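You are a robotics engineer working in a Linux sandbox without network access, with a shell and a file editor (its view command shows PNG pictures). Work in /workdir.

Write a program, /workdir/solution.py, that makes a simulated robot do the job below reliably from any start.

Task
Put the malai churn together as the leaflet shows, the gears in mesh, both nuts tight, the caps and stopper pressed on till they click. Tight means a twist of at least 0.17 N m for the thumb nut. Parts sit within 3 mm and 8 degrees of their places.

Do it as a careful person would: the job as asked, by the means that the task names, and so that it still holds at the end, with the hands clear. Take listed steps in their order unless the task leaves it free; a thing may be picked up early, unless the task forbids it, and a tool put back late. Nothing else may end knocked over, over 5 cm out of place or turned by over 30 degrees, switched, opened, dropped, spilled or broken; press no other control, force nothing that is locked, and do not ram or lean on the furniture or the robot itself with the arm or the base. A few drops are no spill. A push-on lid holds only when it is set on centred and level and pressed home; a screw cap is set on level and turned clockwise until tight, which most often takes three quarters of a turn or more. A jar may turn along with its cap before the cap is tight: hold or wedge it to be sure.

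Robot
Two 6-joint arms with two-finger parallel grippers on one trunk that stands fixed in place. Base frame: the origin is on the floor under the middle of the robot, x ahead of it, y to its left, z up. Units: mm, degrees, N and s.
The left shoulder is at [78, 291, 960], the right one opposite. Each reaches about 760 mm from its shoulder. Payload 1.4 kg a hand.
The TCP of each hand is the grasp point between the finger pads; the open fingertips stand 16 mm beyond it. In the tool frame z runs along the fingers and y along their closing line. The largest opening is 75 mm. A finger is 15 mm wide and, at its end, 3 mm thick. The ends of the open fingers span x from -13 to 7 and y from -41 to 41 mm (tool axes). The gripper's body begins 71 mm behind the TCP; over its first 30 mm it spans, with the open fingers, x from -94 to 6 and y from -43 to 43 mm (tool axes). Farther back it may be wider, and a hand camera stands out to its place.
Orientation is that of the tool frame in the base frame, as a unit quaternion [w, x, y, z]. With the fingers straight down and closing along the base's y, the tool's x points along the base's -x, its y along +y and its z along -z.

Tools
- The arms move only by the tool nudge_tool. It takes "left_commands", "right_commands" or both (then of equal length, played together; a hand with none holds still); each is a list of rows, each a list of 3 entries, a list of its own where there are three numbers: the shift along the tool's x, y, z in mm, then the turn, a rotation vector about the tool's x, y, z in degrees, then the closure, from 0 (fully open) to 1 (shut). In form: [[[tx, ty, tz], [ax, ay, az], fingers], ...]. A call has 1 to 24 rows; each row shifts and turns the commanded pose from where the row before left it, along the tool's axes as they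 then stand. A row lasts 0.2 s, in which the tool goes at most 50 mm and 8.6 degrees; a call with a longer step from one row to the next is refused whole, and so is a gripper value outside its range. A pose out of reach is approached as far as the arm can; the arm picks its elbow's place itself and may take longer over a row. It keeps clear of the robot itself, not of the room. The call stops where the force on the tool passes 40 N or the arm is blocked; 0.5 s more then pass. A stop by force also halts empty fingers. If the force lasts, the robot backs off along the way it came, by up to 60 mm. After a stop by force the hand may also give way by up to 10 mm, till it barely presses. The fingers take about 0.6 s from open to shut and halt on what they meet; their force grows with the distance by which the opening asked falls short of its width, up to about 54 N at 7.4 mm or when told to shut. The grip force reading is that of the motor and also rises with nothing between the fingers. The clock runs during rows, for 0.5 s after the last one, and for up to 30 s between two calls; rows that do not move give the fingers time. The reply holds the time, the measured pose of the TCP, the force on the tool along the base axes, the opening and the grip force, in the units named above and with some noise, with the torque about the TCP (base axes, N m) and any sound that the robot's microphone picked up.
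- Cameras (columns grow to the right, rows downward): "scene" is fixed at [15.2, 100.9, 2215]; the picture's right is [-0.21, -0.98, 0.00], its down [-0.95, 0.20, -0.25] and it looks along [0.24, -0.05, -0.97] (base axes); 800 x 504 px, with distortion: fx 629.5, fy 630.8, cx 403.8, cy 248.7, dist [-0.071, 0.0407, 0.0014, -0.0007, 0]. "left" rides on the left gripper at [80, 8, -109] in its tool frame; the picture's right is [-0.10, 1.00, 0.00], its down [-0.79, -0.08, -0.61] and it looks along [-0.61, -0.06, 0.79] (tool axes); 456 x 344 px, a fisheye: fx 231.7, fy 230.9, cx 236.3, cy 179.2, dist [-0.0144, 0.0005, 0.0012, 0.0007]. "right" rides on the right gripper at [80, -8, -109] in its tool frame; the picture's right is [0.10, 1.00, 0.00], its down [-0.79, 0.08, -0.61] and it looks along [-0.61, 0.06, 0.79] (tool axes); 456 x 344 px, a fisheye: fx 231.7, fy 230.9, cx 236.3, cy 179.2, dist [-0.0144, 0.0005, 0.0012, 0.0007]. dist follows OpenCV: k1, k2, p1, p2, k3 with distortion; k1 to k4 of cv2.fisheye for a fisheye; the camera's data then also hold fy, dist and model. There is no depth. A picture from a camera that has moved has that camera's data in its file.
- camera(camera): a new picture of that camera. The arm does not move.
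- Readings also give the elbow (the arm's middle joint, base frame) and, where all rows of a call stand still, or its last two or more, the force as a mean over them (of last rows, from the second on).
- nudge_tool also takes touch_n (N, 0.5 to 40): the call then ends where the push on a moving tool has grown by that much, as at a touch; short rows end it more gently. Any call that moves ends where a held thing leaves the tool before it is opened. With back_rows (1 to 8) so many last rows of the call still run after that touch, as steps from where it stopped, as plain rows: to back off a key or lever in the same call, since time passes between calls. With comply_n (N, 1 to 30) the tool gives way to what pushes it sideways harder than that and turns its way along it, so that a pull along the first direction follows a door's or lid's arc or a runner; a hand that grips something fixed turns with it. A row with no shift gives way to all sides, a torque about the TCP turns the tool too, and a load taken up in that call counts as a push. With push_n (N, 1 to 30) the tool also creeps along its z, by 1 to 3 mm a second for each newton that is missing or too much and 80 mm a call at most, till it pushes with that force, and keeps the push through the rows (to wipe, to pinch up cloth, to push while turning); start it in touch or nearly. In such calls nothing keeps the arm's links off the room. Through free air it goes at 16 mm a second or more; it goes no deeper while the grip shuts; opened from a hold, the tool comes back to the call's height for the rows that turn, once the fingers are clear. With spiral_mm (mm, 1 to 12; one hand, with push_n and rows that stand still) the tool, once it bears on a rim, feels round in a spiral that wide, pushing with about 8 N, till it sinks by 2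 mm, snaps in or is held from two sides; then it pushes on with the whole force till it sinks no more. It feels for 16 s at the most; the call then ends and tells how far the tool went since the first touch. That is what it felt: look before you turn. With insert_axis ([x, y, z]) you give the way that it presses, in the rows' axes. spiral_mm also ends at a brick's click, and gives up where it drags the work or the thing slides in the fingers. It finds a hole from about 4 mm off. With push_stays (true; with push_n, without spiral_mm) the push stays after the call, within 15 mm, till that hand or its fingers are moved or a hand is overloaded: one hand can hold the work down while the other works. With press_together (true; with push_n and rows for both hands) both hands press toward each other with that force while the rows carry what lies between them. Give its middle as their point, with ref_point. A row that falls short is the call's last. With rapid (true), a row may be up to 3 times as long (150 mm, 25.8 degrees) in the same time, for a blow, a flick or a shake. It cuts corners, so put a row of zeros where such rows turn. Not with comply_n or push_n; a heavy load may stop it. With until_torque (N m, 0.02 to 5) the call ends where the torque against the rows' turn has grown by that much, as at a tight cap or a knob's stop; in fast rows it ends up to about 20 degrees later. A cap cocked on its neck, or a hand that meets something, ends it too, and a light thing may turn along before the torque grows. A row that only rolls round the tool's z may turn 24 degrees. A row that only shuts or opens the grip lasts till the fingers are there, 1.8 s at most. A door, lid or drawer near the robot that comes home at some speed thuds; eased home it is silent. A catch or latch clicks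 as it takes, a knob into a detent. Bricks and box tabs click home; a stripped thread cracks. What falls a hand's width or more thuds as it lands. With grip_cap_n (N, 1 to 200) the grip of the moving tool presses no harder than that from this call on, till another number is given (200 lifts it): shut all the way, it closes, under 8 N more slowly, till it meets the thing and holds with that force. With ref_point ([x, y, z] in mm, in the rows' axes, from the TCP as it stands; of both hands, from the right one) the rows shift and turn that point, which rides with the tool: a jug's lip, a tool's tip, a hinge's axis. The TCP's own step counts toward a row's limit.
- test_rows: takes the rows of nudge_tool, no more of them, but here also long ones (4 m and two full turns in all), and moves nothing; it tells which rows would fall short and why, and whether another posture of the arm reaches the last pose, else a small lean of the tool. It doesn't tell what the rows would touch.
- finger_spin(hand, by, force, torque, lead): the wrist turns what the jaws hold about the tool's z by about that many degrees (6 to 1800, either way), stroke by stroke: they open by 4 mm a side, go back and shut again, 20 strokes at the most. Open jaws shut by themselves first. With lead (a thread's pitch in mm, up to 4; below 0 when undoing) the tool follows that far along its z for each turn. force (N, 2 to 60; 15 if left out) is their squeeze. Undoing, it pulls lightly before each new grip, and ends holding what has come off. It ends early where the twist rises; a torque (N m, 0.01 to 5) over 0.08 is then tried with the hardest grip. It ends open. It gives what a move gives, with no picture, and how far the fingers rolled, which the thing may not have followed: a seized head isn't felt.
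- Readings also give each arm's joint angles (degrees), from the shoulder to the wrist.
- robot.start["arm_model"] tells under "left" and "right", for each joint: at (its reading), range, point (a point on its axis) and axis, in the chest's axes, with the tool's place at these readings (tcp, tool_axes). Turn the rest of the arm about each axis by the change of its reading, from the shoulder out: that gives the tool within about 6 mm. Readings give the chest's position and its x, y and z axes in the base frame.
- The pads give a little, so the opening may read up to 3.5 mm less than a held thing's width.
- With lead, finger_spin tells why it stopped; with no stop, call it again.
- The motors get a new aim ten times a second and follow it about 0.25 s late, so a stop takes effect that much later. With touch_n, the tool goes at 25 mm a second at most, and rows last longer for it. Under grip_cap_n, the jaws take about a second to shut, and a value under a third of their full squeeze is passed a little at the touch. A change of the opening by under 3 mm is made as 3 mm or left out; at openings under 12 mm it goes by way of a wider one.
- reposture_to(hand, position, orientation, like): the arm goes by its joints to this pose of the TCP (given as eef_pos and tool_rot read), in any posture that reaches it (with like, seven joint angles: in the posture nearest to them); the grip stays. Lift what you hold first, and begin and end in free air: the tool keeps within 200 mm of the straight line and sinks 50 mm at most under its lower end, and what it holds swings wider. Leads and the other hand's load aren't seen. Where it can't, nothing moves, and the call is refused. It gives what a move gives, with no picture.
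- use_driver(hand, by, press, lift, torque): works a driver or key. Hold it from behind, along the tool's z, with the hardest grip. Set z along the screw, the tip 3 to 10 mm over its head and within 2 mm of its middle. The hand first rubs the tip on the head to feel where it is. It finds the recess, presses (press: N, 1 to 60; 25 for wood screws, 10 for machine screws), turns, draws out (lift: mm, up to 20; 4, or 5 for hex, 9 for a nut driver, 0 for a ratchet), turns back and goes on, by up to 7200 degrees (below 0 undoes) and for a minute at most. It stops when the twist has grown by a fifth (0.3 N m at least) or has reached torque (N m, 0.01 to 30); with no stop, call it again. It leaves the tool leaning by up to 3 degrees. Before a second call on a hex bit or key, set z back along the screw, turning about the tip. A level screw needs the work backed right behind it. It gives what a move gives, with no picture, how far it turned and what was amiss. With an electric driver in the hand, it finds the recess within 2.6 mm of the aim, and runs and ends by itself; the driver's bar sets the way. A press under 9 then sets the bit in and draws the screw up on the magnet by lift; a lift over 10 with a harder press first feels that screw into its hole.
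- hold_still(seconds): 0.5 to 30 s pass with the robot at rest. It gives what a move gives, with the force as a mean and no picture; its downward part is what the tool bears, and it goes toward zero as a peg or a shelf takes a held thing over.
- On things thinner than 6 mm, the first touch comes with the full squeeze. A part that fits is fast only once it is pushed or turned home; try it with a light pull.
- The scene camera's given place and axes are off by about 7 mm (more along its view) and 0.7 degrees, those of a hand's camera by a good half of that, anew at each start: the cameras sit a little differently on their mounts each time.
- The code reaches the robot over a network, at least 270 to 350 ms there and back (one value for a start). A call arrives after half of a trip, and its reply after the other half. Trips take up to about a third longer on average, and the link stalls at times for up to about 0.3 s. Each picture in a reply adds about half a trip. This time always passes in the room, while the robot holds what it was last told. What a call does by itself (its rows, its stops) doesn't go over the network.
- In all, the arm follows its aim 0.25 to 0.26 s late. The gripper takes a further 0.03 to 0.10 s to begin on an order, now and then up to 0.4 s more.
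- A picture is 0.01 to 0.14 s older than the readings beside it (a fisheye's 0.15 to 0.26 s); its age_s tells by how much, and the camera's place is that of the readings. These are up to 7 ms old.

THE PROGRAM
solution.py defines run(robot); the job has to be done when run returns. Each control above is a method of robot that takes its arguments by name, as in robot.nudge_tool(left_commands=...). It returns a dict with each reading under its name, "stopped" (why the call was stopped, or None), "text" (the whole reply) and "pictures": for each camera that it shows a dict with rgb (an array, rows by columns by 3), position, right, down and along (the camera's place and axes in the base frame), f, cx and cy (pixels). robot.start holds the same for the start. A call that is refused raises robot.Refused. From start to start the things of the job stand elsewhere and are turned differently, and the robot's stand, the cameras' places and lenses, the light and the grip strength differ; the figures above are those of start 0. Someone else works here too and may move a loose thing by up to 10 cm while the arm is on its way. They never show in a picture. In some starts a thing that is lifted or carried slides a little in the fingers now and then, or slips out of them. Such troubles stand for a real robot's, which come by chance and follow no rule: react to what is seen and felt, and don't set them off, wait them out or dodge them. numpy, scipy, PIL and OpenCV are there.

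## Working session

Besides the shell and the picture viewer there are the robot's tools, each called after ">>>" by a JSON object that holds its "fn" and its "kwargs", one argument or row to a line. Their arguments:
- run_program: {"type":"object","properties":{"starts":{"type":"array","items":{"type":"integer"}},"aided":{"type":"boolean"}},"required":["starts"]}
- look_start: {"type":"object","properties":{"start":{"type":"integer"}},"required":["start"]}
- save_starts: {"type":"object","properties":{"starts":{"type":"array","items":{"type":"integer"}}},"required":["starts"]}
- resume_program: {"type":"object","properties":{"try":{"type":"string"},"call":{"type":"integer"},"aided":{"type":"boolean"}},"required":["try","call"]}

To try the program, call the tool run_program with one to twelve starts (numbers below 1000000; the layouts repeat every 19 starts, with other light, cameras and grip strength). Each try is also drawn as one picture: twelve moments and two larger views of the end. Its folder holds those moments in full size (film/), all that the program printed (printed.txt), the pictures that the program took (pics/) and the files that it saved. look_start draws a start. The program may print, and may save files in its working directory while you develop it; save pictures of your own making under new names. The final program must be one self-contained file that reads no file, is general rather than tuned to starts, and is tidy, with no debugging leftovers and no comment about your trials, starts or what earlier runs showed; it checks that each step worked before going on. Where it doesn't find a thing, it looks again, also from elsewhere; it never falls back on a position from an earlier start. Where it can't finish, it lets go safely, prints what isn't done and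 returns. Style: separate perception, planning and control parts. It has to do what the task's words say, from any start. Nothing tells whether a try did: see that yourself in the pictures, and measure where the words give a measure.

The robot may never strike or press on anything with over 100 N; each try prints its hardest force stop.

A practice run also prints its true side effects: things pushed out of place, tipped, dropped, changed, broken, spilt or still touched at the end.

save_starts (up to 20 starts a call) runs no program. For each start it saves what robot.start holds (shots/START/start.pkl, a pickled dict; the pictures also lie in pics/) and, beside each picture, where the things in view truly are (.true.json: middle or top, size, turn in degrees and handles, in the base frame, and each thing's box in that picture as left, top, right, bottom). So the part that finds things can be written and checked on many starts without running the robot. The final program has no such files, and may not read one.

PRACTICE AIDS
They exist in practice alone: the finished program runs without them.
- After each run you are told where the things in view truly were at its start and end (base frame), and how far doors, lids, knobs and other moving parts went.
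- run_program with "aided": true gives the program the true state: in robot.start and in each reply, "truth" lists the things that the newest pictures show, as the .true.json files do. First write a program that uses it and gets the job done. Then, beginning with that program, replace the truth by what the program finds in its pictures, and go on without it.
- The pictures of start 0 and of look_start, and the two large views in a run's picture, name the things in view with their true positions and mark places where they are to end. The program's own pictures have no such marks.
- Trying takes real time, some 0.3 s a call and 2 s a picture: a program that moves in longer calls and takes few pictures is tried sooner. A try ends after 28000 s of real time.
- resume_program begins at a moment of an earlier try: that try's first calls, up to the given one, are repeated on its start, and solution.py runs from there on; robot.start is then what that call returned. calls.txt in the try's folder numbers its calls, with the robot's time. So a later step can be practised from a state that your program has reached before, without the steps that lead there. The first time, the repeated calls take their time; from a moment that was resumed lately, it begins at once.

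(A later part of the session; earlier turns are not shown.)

```bash
cd /workdir; head -c 29000 src/h_job.py
```

```text
# ======================================================================================================
# The job: finding things
# ======================================================================================================

class Scout:
    """Looks round with the hand cameras, and keeps the world up to date."""

    STATIONS = [(300, 310, 965, 0, -8), (370, 330, 960, 40, 5), (300, 320, 965, 90, -5), (400, 300, 960, -25, 15),
                (330, 170, 965, -20, -6), (400, 130, 965, -85, 5), (270, 90, 975, -50, 10), (290, 250, 965, -100, -12)]

    def __init__(self, mover):
        self.mover, self.world, self.arms, self.album = mover, mover.world, mover.rig.arms, []

    def survey(self):
        """Pictures of the whole table, from well above all that stands on it."""
        views = []
        for arm in self.arms:
            self.mover.park(arm)
        for arm in self.arms:
            for station in self.STATIONS:
                arm.follow([arm.station(*station)])
                views.append(arm.look())
            arm.follow([arm.home])
        return views

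    def get_bearings(self):
        """Finds the cameras' mounts, the arms' errors and all that is on the table. Returns the pot."""
        world = self.world
        for arm in self.arms:
            arm.follow([arm.home])
        for arm in self.arms:
            arm.follow([arm.station(330, 300, 960, 0, 10)])
            views = []
            for width in (20, 48, OPEN):
                arm.open_to(width)
                views.append(arm.look())
            arm.mount, borne = find_mount(views, arm.mount)
            log('mount', borne)  #D
            arm.follow([arm.home])
        self.album = views = self.survey()
        own = {arm: [view for view in views if view.arm is arm] for arm in self.arms}
        world.boards = [find_board(own[arm], side)[1] for arm, side in zip(self.arms, (1, -1))]
        borne = calibrate(self.arms, views, world.boards, world.boards, (25, 18, 12, 8, 5, 3, 3, 2, 2))
        for arm in self.arms:
            arm.white = table_colour(own[arm], world.boards)
        world.front, world.wall = find_table_edges(views, world.boards)
        world.fixtures.append(find_leaflet(views, world.boards)[1])
        score, pot = find_pot(views, (180, -300), (700, 300))
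        score2, spindle, holder = find_spindle(views, world.boards)
        log('bearings %.2f %.2f %.2f' % (borne, score, score2), truth(pot), truth(spindle), world.front, world.wall)  #D
        world.parts += [pot, spindle, holder]
        for name in KINDS:
            self.search(name, views)
        return pot

    def look_at(self, point, size):
        """Pictures of all within size of a point, from three sides."""
        arm = min(self.arms, key=lambda arm: level_distance(point, arm.kin.foot))
        outward, views = heading(point - arm.kin.foot), []
        for swerve in (55, 0, -55) if arm.q[5] < 0 else (-55, 0, 55):
            q = Planner(self.world, arm).viewpoint(point, size, outward + swerve)
            if q is not None:
                self.mover.travel(arm, q)
                views.append(arm.look())
        if len(self.album) < 60 and views:
            self.album = self.album + views
            calibrate(self.arms, self.album, self.world.boards, self.world.boards, (3, 2))
        return views

    def wanting(self, name):
        """How many of the named parts are still to be found."""
        return sum(place.name == name for place in LEAFLET_STEPS) - len(self.world.named(name))

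    def examine(self, name, spot):
        """Looks closely at a spot where the named part may be, and notes what is there."""
        views = self.look_at(spot, SOLIDS[name].radius + 5)
        names = next((pair for pair in LOOKALIKES if name in pair), [name])
        score, part = strongest(recognise(other, spot, views, self.world) for other in names) if views else (0, None)
        log('examine', name, spot[:2], '%.2f' % score, part and (part.name, 'tilt %.0f' % tilt(part.T), bool(part.flat), truth(part)), [int(np.linalg.norm(v.T[:3, 3] - spot)) for v in views])  #D
        if score > 0.36 and all(np.linalg.norm(part.middle - other.middle) > 14 for other in self.world.parts):
            self.world.parts.append(part)

    def search(self, name, views, tries=3, by_colour=True):
        """Examines what may be the named part in the views, till there are as many as the leaflet shows."""
        tried, tries = [], tries + self.wanting(name)
        while self.wanting(name) > 0 and len(tried) < tries:
            spots = sightings(views, self.world, name if by_colour else None)
            spot = next((spot for spot in spots if all(level_distance(spot, old) > 20 for old in tried)), None)
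            if spot is None:
                break
            tried.append(spot)
            self.examine(name, centred(spot, nearest(views, spot, 4), name) if by_colour else spot)

    def find_again(self, part, nearby=False):
        """Seeks a part that is not known to be where it was: on that very spot if it is nearby, and round about."""
        self.world.parts.remove(part)
        spot = np.array([*part.middle[:2], BOARD_TOP + 5])
        wanting = self.wanting(part.name)
        if nearby:
            self.examine(part.name, spot)
        if self.wanting(part.name) == wanting:
            self.search(part.name, self.look_at(spot, 110), 1)

    def find_anywhere(self, name):
        """Seeks a part on the whole table: from high up, then by outline alone, then from nearer."""
        views = self.survey()
        self.search(name, views)
        self.search(name, views, by_colour=False)
        for board, x, y in itertools.product(self.world.boards, (-110, 110), (-100, 100)):
            if self.wanting(name) > 0:
                self.search(name, self.look_at(apply(board.T, [x, y, 15]), 110), 1)

    def find_churn(self, churn):
        middle = churn["pot"].middle[:2]
        score, pot = find_pot(self.survey(), middle - 200, middle + 200)
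        log('FOUND CHURN %.2f' % score, truth(pot))  #D
        if score > 0.25:
            churn.relocate(pot)


# ======================================================================================================
# The job: handling things
# ======================================================================================================

class Missing(Trouble):
    """A part is not where it was thought to be."""

    def __init__(self, part):
        super().__init__(f"the {part.name} is not where it was")
        self.part = part


class Handler:
    """Takes parts and puts them down, watching all the while."""

    def __init__(self, mover):
        self.mover, self.world = mover, mover.world

    def confirm(self, part, view):
        """Fits a part that is about to be taken to a picture from just above it."""
        before, others = part.T, self.world.near(part)
        spread = [3, 3, 0.3, 0.3, 0.3, 5] if part.flat else [3, 3, 0.5, 1.5, 1.5, 2]
        stayed, moved = part.at(before), part.at(before)
        slide(moved, [view], others, lattice(7))
        borne, twin = strongest((fit(twin, [view], information(spread) + spin_lock(part), others), twin)
                                for twin in (stayed, moved))
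        alike = likeness(twin, [view], []) if part.name in KINDS else 1.0
        log('confirm', part.name, 'borne %.2f alike %.2f' % (borne, alike), difference(twin.T, before), truth(twin))  #D
        if borne < 0.22 or alike < 0.25:
            raise Missing(part)
        part.T = twin.T

    def watch(self, arm, spread):
        """Checks the part in the hand and how it sits there. Returns the picture."""
        if not arm.grips(arm.held.grip.width):
            raise Trouble(f"the {arm.held.body.name} has slipped")
        view = arm.look()
        see_held(view, spread)
        return view

    def pick(self, arm, part, grip):
        mover, T = self.mover, part.T @ grip.T
        mover.travel_to(arm, shifted(T, -30 * T[:3, 2]))
        arm.open_to(grip.width + 12)
        self.confirm(part, arm.look())
        T, point = part.T @ grip.T, apply(inv(grip.T), grip.pinch)
        mover.glide(arm, shifted(T, EZ * 1.5))
        arm.relax()
        log(' at', difference(arm.T, T), 'lean %.0f' % lean(T), arm.hand, arm.q.round())  #D
        high = lambda: apply(arm.T, point)[2] - apply(T, point)[2]
        for attempt in range(4):
            arm.trim(point, apply(T, point) - arm.drift(point) * max(high(), 0), within=1.2)
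            if high() <= grip.slack or arm.dip(high() + 0.3 * attempt, point) < 0.1 and attempt:
                break
        guess = inv(arm.T) @ part.T
        arm.shut()
        log(' closed', difference(arm.T, T), arm.width, grip.width)  #D
        if not arm.grips(grip.width):
            arm.open_to(grip.width + 12)
            self.withdraw(arm)
            raise Missing(part)
        arm.held = Held(part, grip, shifted(guess, -EY * apply(guess, grip.pinch)[1]))
        arm.burden = WEIGHTS.get(part.name, 0.0)
        mover.rise(arm, 35)
        self.watch(arm, [2, 0.3, 0.7, 0.6, 2, 3])

    def let_go(self, arm, gap=8.0):
        held, arm.burden = arm.held, 0.0
        arm.relax()
        held.body.T, arm.held = arm.T @ held.T, None
        arm.open_to(held.grip.width + gap)

    def withdraw(self, arm):
        """Draws the open hand back; where one finger is under the part, it does so level at first."""
        back = -arm.T[:3, 2]
        if abs(arm.T[2, 1]) > 0.45:
            self.mover.glide(arm, shifted(arm.T, 24 * unit(back * [1, 1, 0]) + EZ), 0.2, False)
        self.mover.glide(arm, shifted(arm.T, 35 * back), 0.3, False)

    def put_down(self, arm, T):
        """Puts the part in the hand down at the pose T."""
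        mover, held = self.mover, arm.held
        mover.travel_to(arm, shifted(T, EZ * 30) @ inv(held.T), cruise=TABLE + 25 if held.body.name == "pot" else CRUISE)
        self.watch(arm, [1, 0.2, 1, 0.3, 1.5, 1])
        mover.glide(arm, shifted(T, EZ * 8) @ inv(held.T), free=False)
        arm.burden = 0.0
        mover.glide(arm, shifted(T, -EZ) @ inv(held.T), 0.3, False)
        for _ in range(3):
            high = (arm.T @ held.T)[2, 3] - T[2, 3]
            log(' put high %.1f' % high, difference(arm.T @ held.T, T), 'lean %.0f' % lean(arm.T), arm.force)  #D
            if high < 1.0 or arm.dip(high + 1) < 0.3 and high < 3:
                break
        arm.look()  #D
        self.let_go(arm, 12 if held.body.name == "pot" else 8)
        self.withdraw(arm)

    def unload(self, arm):
        """Empties the hand after a mishap. Tells whether the part was still in it."""
        held, arm.burden = arm.held, 0.0
        arm.shut()
        if arm.grips(held.grip.width):
            self.mover.rise(arm, 30)
            self.put_down(arm, held.origin)
            return True
        held.body.T, arm.held = arm.T @ held.T, None
        arm.open_to(held.grip.width + 8)
        self.mover.rise(arm, 40)
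        return False


class Fitter:
    """Fits parts to the churn."""

    def __init__(self, handler, scout, churn):
        self.handler, self.scout, self.churn = handler, scout, churn
        self.mover, self.world, self.rig = handler.mover, handler.world, handler.mover.rig

    def approach(self, arm, place, yaw):
        """Brings the part over its place, and makes sure that the churn is still there."""
        for _ in range(3):
            self.mover.travel_to(arm, self.churn.hover(place, yaw) @ inv(arm.held.T))
            if self.churn.see(self.handler.watch(arm, [1, 0.2, 1, 0.3, 1.5, 1]), True) > 0.25:
                return
            self.scout.find_churn(self.churn)
        raise Trouble("the churn is not to be seen")

    def aim_at(self, arm, place, k, yaw):
        """Hovers over a mouth, and trims till the part is in line with it."""
        churn = self.churn
        self.mover.glide(arm, churn.mouth(place, k, yaw, 6) @ inv(arm.held.T), free=False)
        arm.relax()
        for attempt in range(5):
            churn.see(self.handler.watch(arm, [0.5, 0.2, 0.3, 0.3, 0.5, 1]))
            point, mouth, now = arm.held.T[:3, 3], churn.mouth(place, k, yaw), arm.T @ arm.held.T
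            goal = mouth[:3, 3] - arm.drift(point) * (now[2, 3] - mouth[2, 3])
            turn = 0.0 if place.yaws is ANY_YAW else difference(mouth, now)[5]
            log(' hover gap %.1f' % (now[2, 3] - mouth[2, 3]), 'miss', (goal - now[:3, 3])[:2], 'turn', difference(mouth, now)[3:])  #D
            if level_distance(goal, now[:3, 3]) < 0.5 and abs(turn) < (0.5 if place.name == "lid" else 2) or attempt == 4:
                break
            arm.trim(point, goal, turn)

    def enter(self, arm, place, k, yaw):
        """Gets the part started into or onto a mouth. Tells whether that worked."""
        self.aim_at(arm, place, k, yaw)
        point, mouth = arm.held.T[:3, 3], self.churn.mouth(place, k, yaw)
        depth = lambda: mouth[2, 3] - apply(arm.T, point)[2]
        enough = min(5.0, mouth[2, 3] - self.churn.seat(place, yaw, place.drop)[2, 3] - 2.5)
        for more in (2, 4, 7, 10):
            arm.dip(enough + more - depth(), point)
            log(' dip to %.1f of %.1f' % (depth(), enough), arm.force)  #D
            if depth() >= enough:
                return True
        arm.look()  #D
        for radius, twist in ((1.0, 6), (2.0, 14)):
            arm.wiggle(point, radius, twist)
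            log(' wiggled to %.1f of %.1f' % (depth(), enough), arm.force)  #D
            if depth() >= enough:
                return True
        return place.home == "click" and k == len(place.mouths) - 1 and depth() > 1.5

    def press_home(self, arm, high, clicks):
        """Presses harder and harder till a click is heard or, if none is due, till the part is down."""
        for force in (8, 14, 20, 26):
            if self.rig.clicks > clicks if clicks is not None else force > 14 and high() < 1.5:
                break
            arm.press(force)
            log(' PRESSED %.1f' % high(), arm.force)  #D

    def insert(self, arm, place, yaw):
        """Takes the part from over its place down to its seat. Tells whether it got there."""
        seat, clicks = lambda above=0.0: self.churn.seat(place, yaw, place.drop + above), self.rig.clicks
        high = lambda: (arm.T @ arm.held.T)[2, 3] - seat()[2, 3]
        if not all(self.enter(arm, place, k, yaw) for k in range(len(place.mouths))):
            return False
        for attempt in range(3):
            if high() > 2.5:
                self.mover.lower(arm, seat(-2) @ inv(arm.held.T))
            log(' DOWN', difference(arm.T @ arm.held.T, seat()), arm.force)  #D
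            if high() < 3.5 or place.home in ("push", "click") or attempt == 2:
                break
            arm.look()  #D
            arm.wiggle(arm.held.T[:3, 3], 1.0, 14)
        if place.home in ("push", "click"):
            self.press_home(arm, high, clicks if place.home == "click" else None)
        return high() < (3.5 if place.home != "click" else 6)

    def mount(self, arm, part, grip, place, yaw):
        churn, clicks = self.churn, self.rig.clicks
        self.handler.pick(arm, part, grip)
        self.approach(arm, place, yaw)
        for attempt in range(3):
            seated = self.insert(arm, place, yaw)
            if seated:
                break
            arm.look()  #D
            self.mover.rise(arm, churn.hover(place, yaw)[2, 3] - (arm.T @ arm.held.T)[2, 3])
            self.approach(arm, place, yaw)
        if not seated:
            raise Trouble(f"the {part.name} does not go into its place")
        arm.look()  #D
        self.handler.let_go(arm)
        part.T = churn.seat(place, yaw, place.drop if place.home == "screw" else 0.0)
        churn.add(part, place)
        self.mover.rise(arm, churn.hover(place, yaw)[2, 3] - part.T[2, 3] - 5)
        view = arm.look()
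        churn.see(view, True)
        high, borne = churn.height_error(part, view, churn.mouth(place, 0, yaw, 5)[2, 3] - part.T[2, 3])
        log('PLACED', part.name, 'high %.1f borne %.2f' % (high, borne), truth(part))  #D
        if part.name == "crank":
            churn.refit(part, [view], information([0.3, 0.3, 0.3, 0.3, 0.3, 4]), reaches=(4, 3, 2, 2))
        if place.home == "click" and self.rig.clicks == clicks:
            self.push_by_fingertips(arm, part)

    def push_by_fingertips(self, arm, part):
        """Presses on a part's top with the shut fingers till it clicks."""
        clicks, tips = self.rig.clicks, EZ * TIP
        top = apply(part.T, EZ * (part.solid.high[2] - 1))
        arm.shut()
        self.mover.glide(arm, pose(top + 10 * EZ - arm.T[:3, :3] @ tips, arm.T[:3, :3]))
        arm.relax()
        arm.trim(tips, top - arm.drift(tips) * (apply(arm.T, tips) - top)[2], within=0.8)
        arm.dip((apply(arm.T, tips) - top)[2], tips)
        for force in (16, 24, 30):
            if self.rig.clicks == clicks:
                arm.press(force)
        self.mover.rise(arm, 30)
        log('PUSHED', self.rig.clicks > clicks, truth(part))  #D

    def take_nut(self, arm, nut, skip, force):
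        """Winds the open hand back round a nut on its stud, and grips it. Returns the postures that turn it from there."""
        self.churn.see(arm.look())
        point = apply(nut.T, NUT_PINCH)
        stroke = Planner(self.world, arm, NUT_OPENING, [nut]).stroke(point)
        if len(stroke) < 5:
            raise Trouble("there is no room to turn the nut")
        now = int(np.argmin([abs(q[5] - arm.q[5]) for q in stroke]))
        first = min(skip, len(stroke) - 5)
        arm.follow(stroke[first:now + 1][::-1] or stroke[now:first + 1], free=False)
        arm.relax()
        arm.trim(PAD, point, within=0.8)
        arm.shut(force)
        log(' shut', apply(arm.T, PAD) - point, arm.width, truth(nut))  #D
        if not arm.grips(UPRIGHT_GRIPS["nut"][0].width):
            arm.open_to(NUT_OPENING)
            raise Trouble("the nut is not where it was on its stud")
        return stroke[first + 1:]

    def run_down(self, arm, stroke, piece, idle):
        """Turns a nut lightly, piece by piece, and notes the twist in idle. Returns how far, and whether it met its seat."""
        start, before = apply(arm.T, PAD), arm.q[5]
        for k in range(0, len(stroke), piece):
            try:
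                arm.follow(stroke[k:k + piece], free=False)
            except Halted:
                return arm.q[5] - before, True
            drift = level_distance(apply(arm.T, PAD), start)
            log('  turned j6 %.0f drift %.1f twist %.2f' % (arm.q[5], drift, arm.twist), arm.width)  #D
            if drift > 3.5 or len(idle) > 3 and arm.twist > np.median(idle) + 0.08:
                return arm.q[5] - before, True
            idle.append(arm.twist)
        return arm.q[5] - before, False

    def screw(self, nut, place):
        """Runs a nut down its stud, stroke by stroke, and tightens it."""
        churn, mover = self.churn, self.mover
        strokes = [(arm, Planner(self.world, arm, NUT_OPENING, [nut]).stroke(apply(nut.T, NUT_PINCH))) for arm in self.rig.arms[::-1]]
        arm, stroke = max(strokes, key=lambda option: min(len(option[1]), 14))
        if not stroke:
            raise Trouble("neither arm can turn the nut")
        nearest_posture = min(stroke, key=lambda q: abs(q[5] - arm.q[5]))
        mover.travel_to(arm, shifted(arm.kin.fk(nearest_posture), 24 * EZ))
        arm.open_to(NUT_OPENING)
        if churn.see(arm.look(), True) < 0.25:
            raise Missing(churn["pot"])
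        height, idle, seated = (nut.T[2, 3] - churn.seat(place, 0)[2, 3]), [], False
        while height > -4:
            if seated:
                self.take_nut(arm, nut, 6, 200)
                rest = np.median(idle or [0.12])
                twist, turned = arm.wring(PAD, rest + 1.5 * TIGHT)
                tight, seated = twist >= rest + 1.25 * TIGHT, twist >= rest + 0.5 * TIGHT
                log('WRUNG %.2f over %.2f, turned %.0f, height %.1f' % (twist, rest, turned, height))  #D
            else:
                stroke = self.take_nut(arm, nut, 0, 15)
                (turned, seated), tight = self.run_down(arm, stroke, 11 if height > 1.8 else 4, idle), False
            arm.relax()
            arm.open_to(NUT_OPENING)
            height -= max(turned, 60) / 360 * PITCH
            nut.T = churn.seat(place, 0, 0.0 if tight else max(height, 0.0))
            if tight:
                break
        mover.rise(arm, 35)
        view = arm.look()
        churn.see(view, True)
        high, borne = churn.height_error(nut, view, 12)
        log('SCREWED', tight, 'high %.1f borne %.2f' % (high, borne), truth(nut))  #D
        if not tight:
            raise Trouble("the nut does not come tight")


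# ======================================================================================================
# The job: the leaflet's steps
# ======================================================================================================

class Job:
    def __init__(self, robot):
        self.rig, self.world = Rig(robot), World()
        self.mover = Mover(self.rig, self.world)
        self.scout, self.handler = Scout(self.mover), Handler(self.mover)
        self.churn = Churn(self.scout.get_bearings())
        self.fitter = Fitter(self.handler, self.scout, self.churn)
        self.doubtful, self.pot_moves = None, 0

    def arms_for(self, part):
        return sorted(self.rig.arms, key=lambda arm: level_distance(part.middle, arm.kin.foot))

    def bring_pot(self):
        """Moves the empty pot within easy reach of both arms, if it is not."""
        pot = self.churn["pot"]
        plan = plan_pot(self.world, self.rig.arms, pot)
        log('POT', pot.T[:3, 3], plan and (plan[1].hand, plan[3][:3, 3]))  #D
        if plan:
            _, arm, grip, T = plan
            self.pot_moves += 1
            self.handler.pick(arm, pot, grip)
            self.handler.put_down(arm, T)
            self.churn.views = []
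            if self.churn.see(arm.look(), True) < 0.25:
                raise Missing(pot)

    def restage(self, parts, place):
        """Puts one of the parts down anew, so that it can be taken to its place."""
        takers = [arm for arm in self.arms_for(parts[0]) if any(placings(self.world, arm, parts[0], self.churn, place))]
        for graze, part in itertools.product((0.0, 1.5, 3.0), parts if takers else ()):
            for arm in self.arms_for(part):
                plans = plan_restage(self.world, arm, part, takers[0], graze)
                if plans:
                    _, grip, T = plans[0]
                    log('RESTAGE', part.name, 'tilt %.0f -> %.0f' % (tilt(part.T), tilt(T)), 'score %.1f' % plans[0][0], T[:3, 3], 'cost %.1f graze %.1f' % (grip.cost, graze))  #D
                    self.handler.pick(arm, part, grip)
                    self.handler.put_down(arm, T)
                    self.scout.find_again(part, True)
                    return
        self.doubtful = parts[0]
        raise Trouble(f"there is no way to take the {place.name} to its place")

    def advance(self, place):
        """Does the next thing toward filling a place."""
        parts = [part for part in self.world.named(place.name) if part not in self.churn.parts]
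        if not parts:
            self.scout.find_anywhere(place.name)
            return
        parts.sort(key=lambda part: tilt(part.T))
        for part in parts:
            for arm in self.arms_for(part):
                plan = plan_mount(self.world, arm, part, self.churn, place)
                if plan:
                    log('MOUNT', arm.hand, 'score %.1f lean %.0f' % (plan[0], lean(plan[1].T)))  #D
                    self.fitter.mount(arm, part, plan[1], place, plan[2])
                    return
        self.restage(parts, place)

    def recover(self):
        """Empties the hands after a mishap, and finds again what is in doubt."""
        nearby = False
        for arm in self.rig.arms:
            if arm.held:
                self.doubtful = arm.held.body
                nearby = self.handler.unload(arm)
        part, self.doubtful = self.doubtful, None
        if part is self.churn["pot"]:
            self.scout.find_churn(self.churn)
        elif part in self.world.parts:
            self.scout.find_again(part, nearby)

    def do(self, place):
        """Fills a place. Tells whether that worked."""
        log('=====', place.name, ck(self))  #D
        for _ in range(9):
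            try:
                self.recover()
                if not self.churn.filled and self.pot_moves < 3:
                    self.bring_pot()
                if place not in self.churn.filled:
                    self.advance(place)
                if place in self.churn.filled:
                    if place.home == "screw":
                        self.fitter.screw(self.churn.filled[place], place)
                    return True
            except Trouble as trouble:
                if isinstance(trouble, Missing):
                    self.doubtful = trouble.part
                log('TROUBLE', trouble, ck(self))  #D
        return False


def run(robot):
    job = Job(robot)
    for place in LEAFLET_STEPS:
        if not job.do(place):
            print("Not done:", place.name)
            break
    for arm in job.rig.arms:
        job.mover.park(arm)
```

```bash
cd /workdir; cat dev/harness.py dev/ck.py dev/sum.py; cat dev/off.py
```

```text
# ---- dev harness ----
import pickle, time, traceback, os, sys
cv2.setNumThreads(1)
np.set_printoptions(precision=2, suppress=True, linewidth=170)
CALLS, LOOKS, NOTES, TAG = [], [], [], [None]
LOGF = open('log.txt', 'w')
def log(*a):
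    print(f'[{len(CALLS)} {time.process_time():.0f}s]', *a, file=LOGF, flush=True)
class Logged:
    def __init__(s, robot): s.robot = robot; s.start = robot.start; s.Refused = robot.Refused; s.truth = {}; s.note(robot.start)
    def note(s, r):
        seen = {}
        for t in r.get('truth') or []: seen.setdefault(t['name'], []).append(t)
        s.truth.update(seen)
    def __getattr__(s, name):
        def f(**kw):
            r = getattr(s.robot, name)(**kw); s.note(r)
            k = {a: b for a, b in r.items() if a != 'pictures' and (a != 'text' or r['stopped'] or 'heard' in b or name not in ('nudge_tool', 'camera'))}
            k['pictures'] = {c: {a: b for a, b in p.items() if a != 'rgb'} for c, p in (r.get('pictures') or {}).items()}
            CALLS.append((name, kw, k)); return r
        return f
_look = Arm.look
def look(self):
    v = _look(self); v.call = len(CALLS); v.index = len(LOOKS)
    LOOKS.append(dict(call=len(CALLS), hand=self.hand, q=v.q, width=v.width, strangers=v.strangers[v.strangers[:, 3] > 8].astype(np.float32), tag=TAG[0], by=sys._getframe(1).f_code.co_name, held=self.held and (self.held.body.name, self.held.T.copy()), white=self.white, errors=self.kin.errors.copy(), mount=self.mount.copy(), strain=self.aim - self.reading))
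    return v
Arm.look = look
_learn = Friction.learn
def learn(self, way, load, lead):
    NOTES.append(('friction', id(self), way.copy(), load.copy(), lead.copy(), self.lead(way, load))); _learn(self, way, load, lead)
Friction.learn = learn
SENDS = []
_send = Arm.send
def send(self, aims, **o):
    rec = dict(hand=self.hand, by=sys._getframe(1).f_code.co_name, call=len(CALLS), aim0=self.aim.copy(), r0=self.reading.copy(), q0=self.q.copy(), aims=np.array(aims), way=self.way.copy(),
               held=self.held.body.name if self.held else None, burden=self.burden, terms=self.friction.terms.copy(), goal=sys._getframe(1).f_locals.get('last'), load=self.kin.gravity(self.q))
    try: return _send(self, aims, **o)
    finally: rec.update(r1=self.reading.copy(), q1=self.q.copy(), load1=self.kin.gravity(self.q), force=self.force.copy()); SENDS.append(rec)
Arm.send = send
AB = {'churn pot':'pot','churn spindle':'spindle','churn paddle':'paddle','paddle spacer':'spacer','churn lid':'lid','brass bush':'bush','small gear':'gear','thrust ring':'ring','crank gear':'crank','axle cap':'axle cap','spindle cap':'spindle cap','filler stopper':'stopper','thumb nut':'nut'}
ROBOT = [None]
def truth(part):
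    ts = [t for k, v in ROBOT[0].truth.items() if AB.get(k) == part.name for t in v]
    if not ts: return ''
    t = min(ts, key=lambda t: np.linalg.norm(part.middle - t['centre']))
    return 'TRUE %s yaw %d tilt %d err %s' % (t['centre'], t['yaw'], t.get('tilt', 0), (part.middle - t['centre']).round(1))
def ck(job):
    save_ck(job, f'ck_{len(CALLS)}.pkl'); return f'ck_{len(CALLS)} rss {resource.getrusage(0).ru_maxrss // 1024}'
import resource
_run = run
def run(robot):
    lg = ROBOT[0] = Logged(robot)
    try: _run(lg)
    except Exception: log(traceback.format_exc()); print(traceback.format_exc()[-150:])
    finally:
        st = {a: b for a, b in robot.start.items() if a != 'pictures'}
        st['pictures'] = {c: {a: b for a, b in p.items() if a != 'rgb'} for c, p in (robot.start.get('pictures') or {}).items()}
        pickle.dump(dict(start=st, calls=CALLS, looks=LOOKS, notes=NOTES, sends=SENDS), open('log.pkl', 'wb'))
# ---- checkpoints ----
import pickle, zlib, io, os, glob
def picture_file(d, v):
    fs = sorted((f for f in glob.glob(getattr(v, 'folder', d) + '/pics/*.png') if not f.split('/')[-1].startswith('000')), key=lambda f: int(f.split('/')[-1].split('_')[0]))
    v.folder = getattr(v, 'folder', d); return fs[v.index]
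def _named():
    d = {('S', k): v for k, v in SOLIDS.items()}; d.update({('S', 'SLAB'): SLAB, ('S', 'BOARD'): BOARD, ('S', 'LEAFLET'): LEAFLET})
    d.update({('P', k): v for k, v in enumerate(LEAFLET_STEPS)})
    d.update({('C', k): v for k, v in globals().items() if isinstance(v, type) and v.__module__ == Body.__module__})
    return d
def _new(c): return c.__new__(c)
def save_ck(obj, path):
    ids = {id(v): k for k, v in _named().items()}; ids[id(_new)] = ('F', '_new')
    class P(pickle.Pickler):
        def persistent_id(s, o):
            if type(o).__name__ in ('Logged', 'FakeRobot'): return ('R', 0)
            return ids.get(id(o))
        def reducer_override(s, o):
            if id(type(o)) in ids and not isinstance(o, (type, Exception)):
                st = dict(o.__dict__)
                if isinstance(o, View): st['light'] = None
                return _new, (type(o),), st
            return NotImplemented
    f = io.BytesIO(); P(f).dump(obj); open(path, 'wb').write(zlib.compress(f.getvalue(), 1))
def load_ck(path, robot=None):
    d = _named(); d[('R', 0)] = robot; made = []
    def new(c): o = c.__new__(c); made.append(o); return o
    d[('F', '_new')] = new
    class U(pickle.Unpickler):
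        def persistent_load(s, k): return d[tuple(k)]
    obj = U(io.BytesIO(zlib.decompress(open(path, 'rb').read()))).load()
    for o in made:
        if isinstance(o, View): o.rgb = cv2.imread(picture_file(os.path.dirname(path), o))[..., ::-1].copy(); o.light = cv2.GaussianBlur(LINEAR[o.rgb], (0, 0), 0.6)
    return obj
import sys,glob,re
for pat in sys.argv[1:]:
  for d in sorted(glob.glob('/workdir/runs/'+pat+'*')):
    L=open(d+'/log.txt').read().split('\n'); print('#####',d.split('/')[-1],L[-2][:14])
    step=''
    for l in L:
        t=l.partition('] ')[2]
        if t.startswith('====='): step=t[6:].split(' ck')[0]; continue
        show=any(k in t for k in ('TROUBLE','RESTAGE','SLID','UNSEEN','FOUND','PUSHED','Error','wiggled','SCREWED','REFUSED')) or '!!' in t and 'snap' not in t
        m=re.match(r'PLACED .* high (\S+) borne (\S+)',t)
        if m and (abs(float(m[1]))>3 or float(m[2])<0.25): show=True
        m=re.match(r'examine .*\] (\d\.\d\d) ',t)
        if m:
            e=re.search(r'err \[(.*?)\]',t)
            if float(m[1])<0.42 or not e or max(abs(float(x)) for x in e[1].split())>4: show=True
        if show: print(l.split(' ')[0][1:],step+':',re.sub(r'\s+',' ',t).replace('.0,',',').replace('.0]',']')[:150])
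"""offline loader: exec src, give fake arms and views from a logged run"""
import glob, pickle, sys, os, time, json
def log(*a): print(*a)
def truth(p): return ''
def ck(j): return ''
for f in sorted(glob.glob('/workdir/src/*.py')): exec(compile(open(f).read(), f, 'exec'))
exec(open('/workdir/dev/ck.py').read())
np.set_printoptions(precision=2, suppress=True, linewidth=190)
class FakeRobot:
    def __init__(s, start): s.start = start
def load_run(path):
    path = glob.glob(f'/workdir/runs/{path}*')[0] if not os.path.isdir(path) else path
    L = pickle.load(open(path + '/log.pkl', 'rb')); L['path'] = path
    files = sorted((f for f in glob.glob(path + '/pics/*.png') if not f.split('/')[-1].startswith('000')), key=lambda f: int(f.split('/')[-1].split('_')[0]))
    for lk, f in zip(L['looks'][::-1], files[::-1]): lk['file'] = f; assert lk['hand'] in f
    L['rig'] = Rig(FakeRobot(L['start']))
    return L
def view_of(L, lk, keep=False):
    arm = L['rig'].arms[HANDS.index(lk['hand'])]
    pic = dict(L['calls'][lk['call'] - 1][2]['pictures'][lk['hand']])
    pic['rgb'] = cv2.imread(lk['file'])[..., ::-1].copy()
    arm.q, arm.width = lk['q'], lk['width']
    arm.mount = lk['mount']
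    if not keep and len(lk['errors']) == 17: arm.kin.errors = lk['errors']
    v = View(pic, arm, lk['strangers']); v.tag, v.call, v.rgb = lk['tag'], lk['call'], pic['rgb']
    return v
def sheet(ims, cols, name, scale=1):
    h = max(i.shape[0] for i in ims); w = max(i.shape[1] for i in ims)
    rows = -(-len(ims) // cols); S = np.zeros((rows * h, cols * w, 3), np.uint8)
    for k, i in enumerate(ims): S[k // cols * h:k // cols * h + i.shape[0], k % cols * w:k % cols * w + i.shape[1]] = i
    if scale != 1: S = cv2.resize(S, None, fx=scale, fy=scale, interpolation=cv2.INTER_AREA if scale < 1 else cv2.INTER_CUBIC)
    cv2.imwrite('/workdir/tmp/' + name + '.png', S[..., ::-1])
def zoom(v, centre, half, size=300, bodies=(), others=(), text=None, gain=1.0, extra=()):
    """crop round a 3d point; half in mm"""
    c = v.project(np.array(centre, float)); hp = half * v.focal[0] / np.linalg.norm(centre - v.T[:3, 3]); k = size / 2 / hp
    M = np.array([[k, 0, size / 2 - k * c[0]], [0, k, size / 2 - k * c[1]]])
    im = cv2.warpAffine(v.rgb, M, (size, size), flags=cv2.INTER_CUBIC)
    if gain != 1: im = (255 * (im / 255.) ** (1 / gain)).astype(np.uint8)
    for b in bodies:
        e = edges_of(b, v, [o for o in others if o is not b])
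        if e is not None:
            for p in e.uv * k + M[:, 2]: cv2.circle(im, tuple(np.rint(p * 16).astype(int).tolist()), 10, (0, 255, 0), -1, cv2.LINE_AA, 4)
    for P, col in extra:
        for p in v.project(np.atleast_2d(P)) * k + M[:, 2]: cv2.circle(im, tuple(np.rint(p * 16).astype(int).tolist()), 14, col, -1, cv2.LINE_AA, 4)
    if text: cv2.putText(im, text, (3, 13), cv2.FONT_HERSHEY_SIMPLEX, .42, (255, 0, 255), 1, cv2.LINE_AA)
    return im
def truth_of(L):
    T={}
    for r in [L['start']]+[c[2] for c in L['calls']]:
        seen={}
        for t in r.get('truth') or []: seen.setdefault(t['name'],[]).append(t)
        for k,v in seen.items(): T.setdefault(k,v)
    return T
def overlay(v, bodies, k=2):
    im = cv2.resize(v.rgb, None, fx=k, fy=k, interpolation=cv2.INTER_CUBIC)
    for b in bodies:
        e = edges_of(b, v, [o for o in bodies if o is not b])
        if e is not None:
            for p in (e.uv + .5) * k - .5: cv2.circle(im, tuple(np.rint(p * 16).astype(int).tolist()), 12, (255, 0, 255), -1, cv2.LINE_AA, 4)
    return im
def dataset(pattern='01[23]_*', recal=False):
    out=[]
    for path in sorted(glob.glob('/workdir/runs/'+pattern)):
        L=load_run(path); arms=L['rig'].arms
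        al=[view_of(L,lk) for lk in L['looks'] if lk['tag']!='mount']; vs=[v for v in al if v.tag=='survey']
        if recal or not os.path.exists(path+'/cal.pkl'):
            boards=[find_board([v for v in vs if v.arm is arm],side)[1] for arm,side in zip(arms,(1,-1))]
            for views,rs in ((vs,(25,18,12,8,5,3,3,2,2)),(al,(5,3,3,2,2,2))):
                for v in al: v.locate()
                calibrate(arms,views,boards,boards,rs)
            pickle.dump(dict(errors=[a.kin.errors for a in arms],boards=[b.T for b in boards]),open(path+'/cal.pkl','wb'))
        c=pickle.load(open(path+'/cal.pkl','rb'))
        for a,e in zip(arms,c['errors']): a.kin.errors=e.copy()
        for v in al: v.locate()
        L['views']=al; L['boards']=[Body('board',BOARD,t) for t in c['boards']]; L['n']=int(path.split('start')[-1])
        L['parts']=[t for t in L['start']['truth'] if 'board' not in t['name'] and 'leaf' not in t['name']]
        out.append(L)
    return out
def near_views(L, c, dmax=215):
    c=np.array(c,float); vs=[v for v in L['views'] if np.linalg.norm(v.T[:3,3]-c)<dmax and v.shows(v.project(c+np.array([[0,0,0],[12,0,0],[-12,0,0],[0,12,0],[0,-12,0]]))).all()]
    return sorted(vs,key=lambda v:np.linalg.norm(v.T[:3,3]-c))
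AB = {'churn pot':'pot','churn spindle':'spindle','churn paddle':'paddle','paddle spacer':'spacer','churn lid':'lid','brass bush':'bush','small gear':'gear','thrust ring':'ring','crank gear':'crank','axle cap':'axle cap','spindle cap':'spindle cap','filler stopper':'stopper','thumb nut':'nut'}
def load_world(n):
    d=pickle.load(open(f'/workdir/tmp/w{n}.pkl','rb')); W=World(); W.front,W.wall=d['front'],d['wall']
    W.fixtures.append(Body('leaflet',LEAFLET,d['leaf'])); W.boards=[Body('board',BOARD,T) for T in d['boards']]
    for name,T,flat in d['parts']: b=Body(name,SOLIDS[name],T); b.flat=flat; W.parts.append(b)
    rig=Rig(FakeRobot(d['start']))
    for a,e,m in zip(rig.arms,d['errors'],d['mounts']): a.kin.errors=e; a.mount=m; a.q=a.home; a.width=40
    return W,rig.arms
def why(pl,T,away=None):
    away = -30 * T[:3, 2] if away is None else away
    for nm,d,lim in (('at',0*EZ,-1.2),('near',5*unit(away),1),('high',away,1)):
        q=pl.kin.ik(shifted(T,d))
        if q is None:
            q=pl.kin.ik(shifted(T,d),-4)
            return nm+' ik '+('far' if q is None else 'j%d'%(1+np.argmin(np.minimum(q-pl.kin.limits[:,0],pl.kin.limits[:,1]-q))))
        if pl.clearance(q,False)<lim:
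            hand=carried(pl.kin.fk(q),pl.hand); upper,fore=pl.kin.link_balls(q); balls=np.vstack([hand,fore])
            c=[((b.distance(balls[:,:3])-balls[:,3]).min(),b.name) for b in pl.world.bodies if b not in pl.ignore]+[((balls[:,2]-balls[:,3]).min()-TABLE,'table'),((balls[:,1]-balls[:,3]).min()-pl.world.wall-10,'wall'),(gap_between(balls,pl.strangers)-8,'other'),(gap_between(hand,upper)+8,'self')]
            return nm+' '+min(c)[1]
    return 'ok'
```

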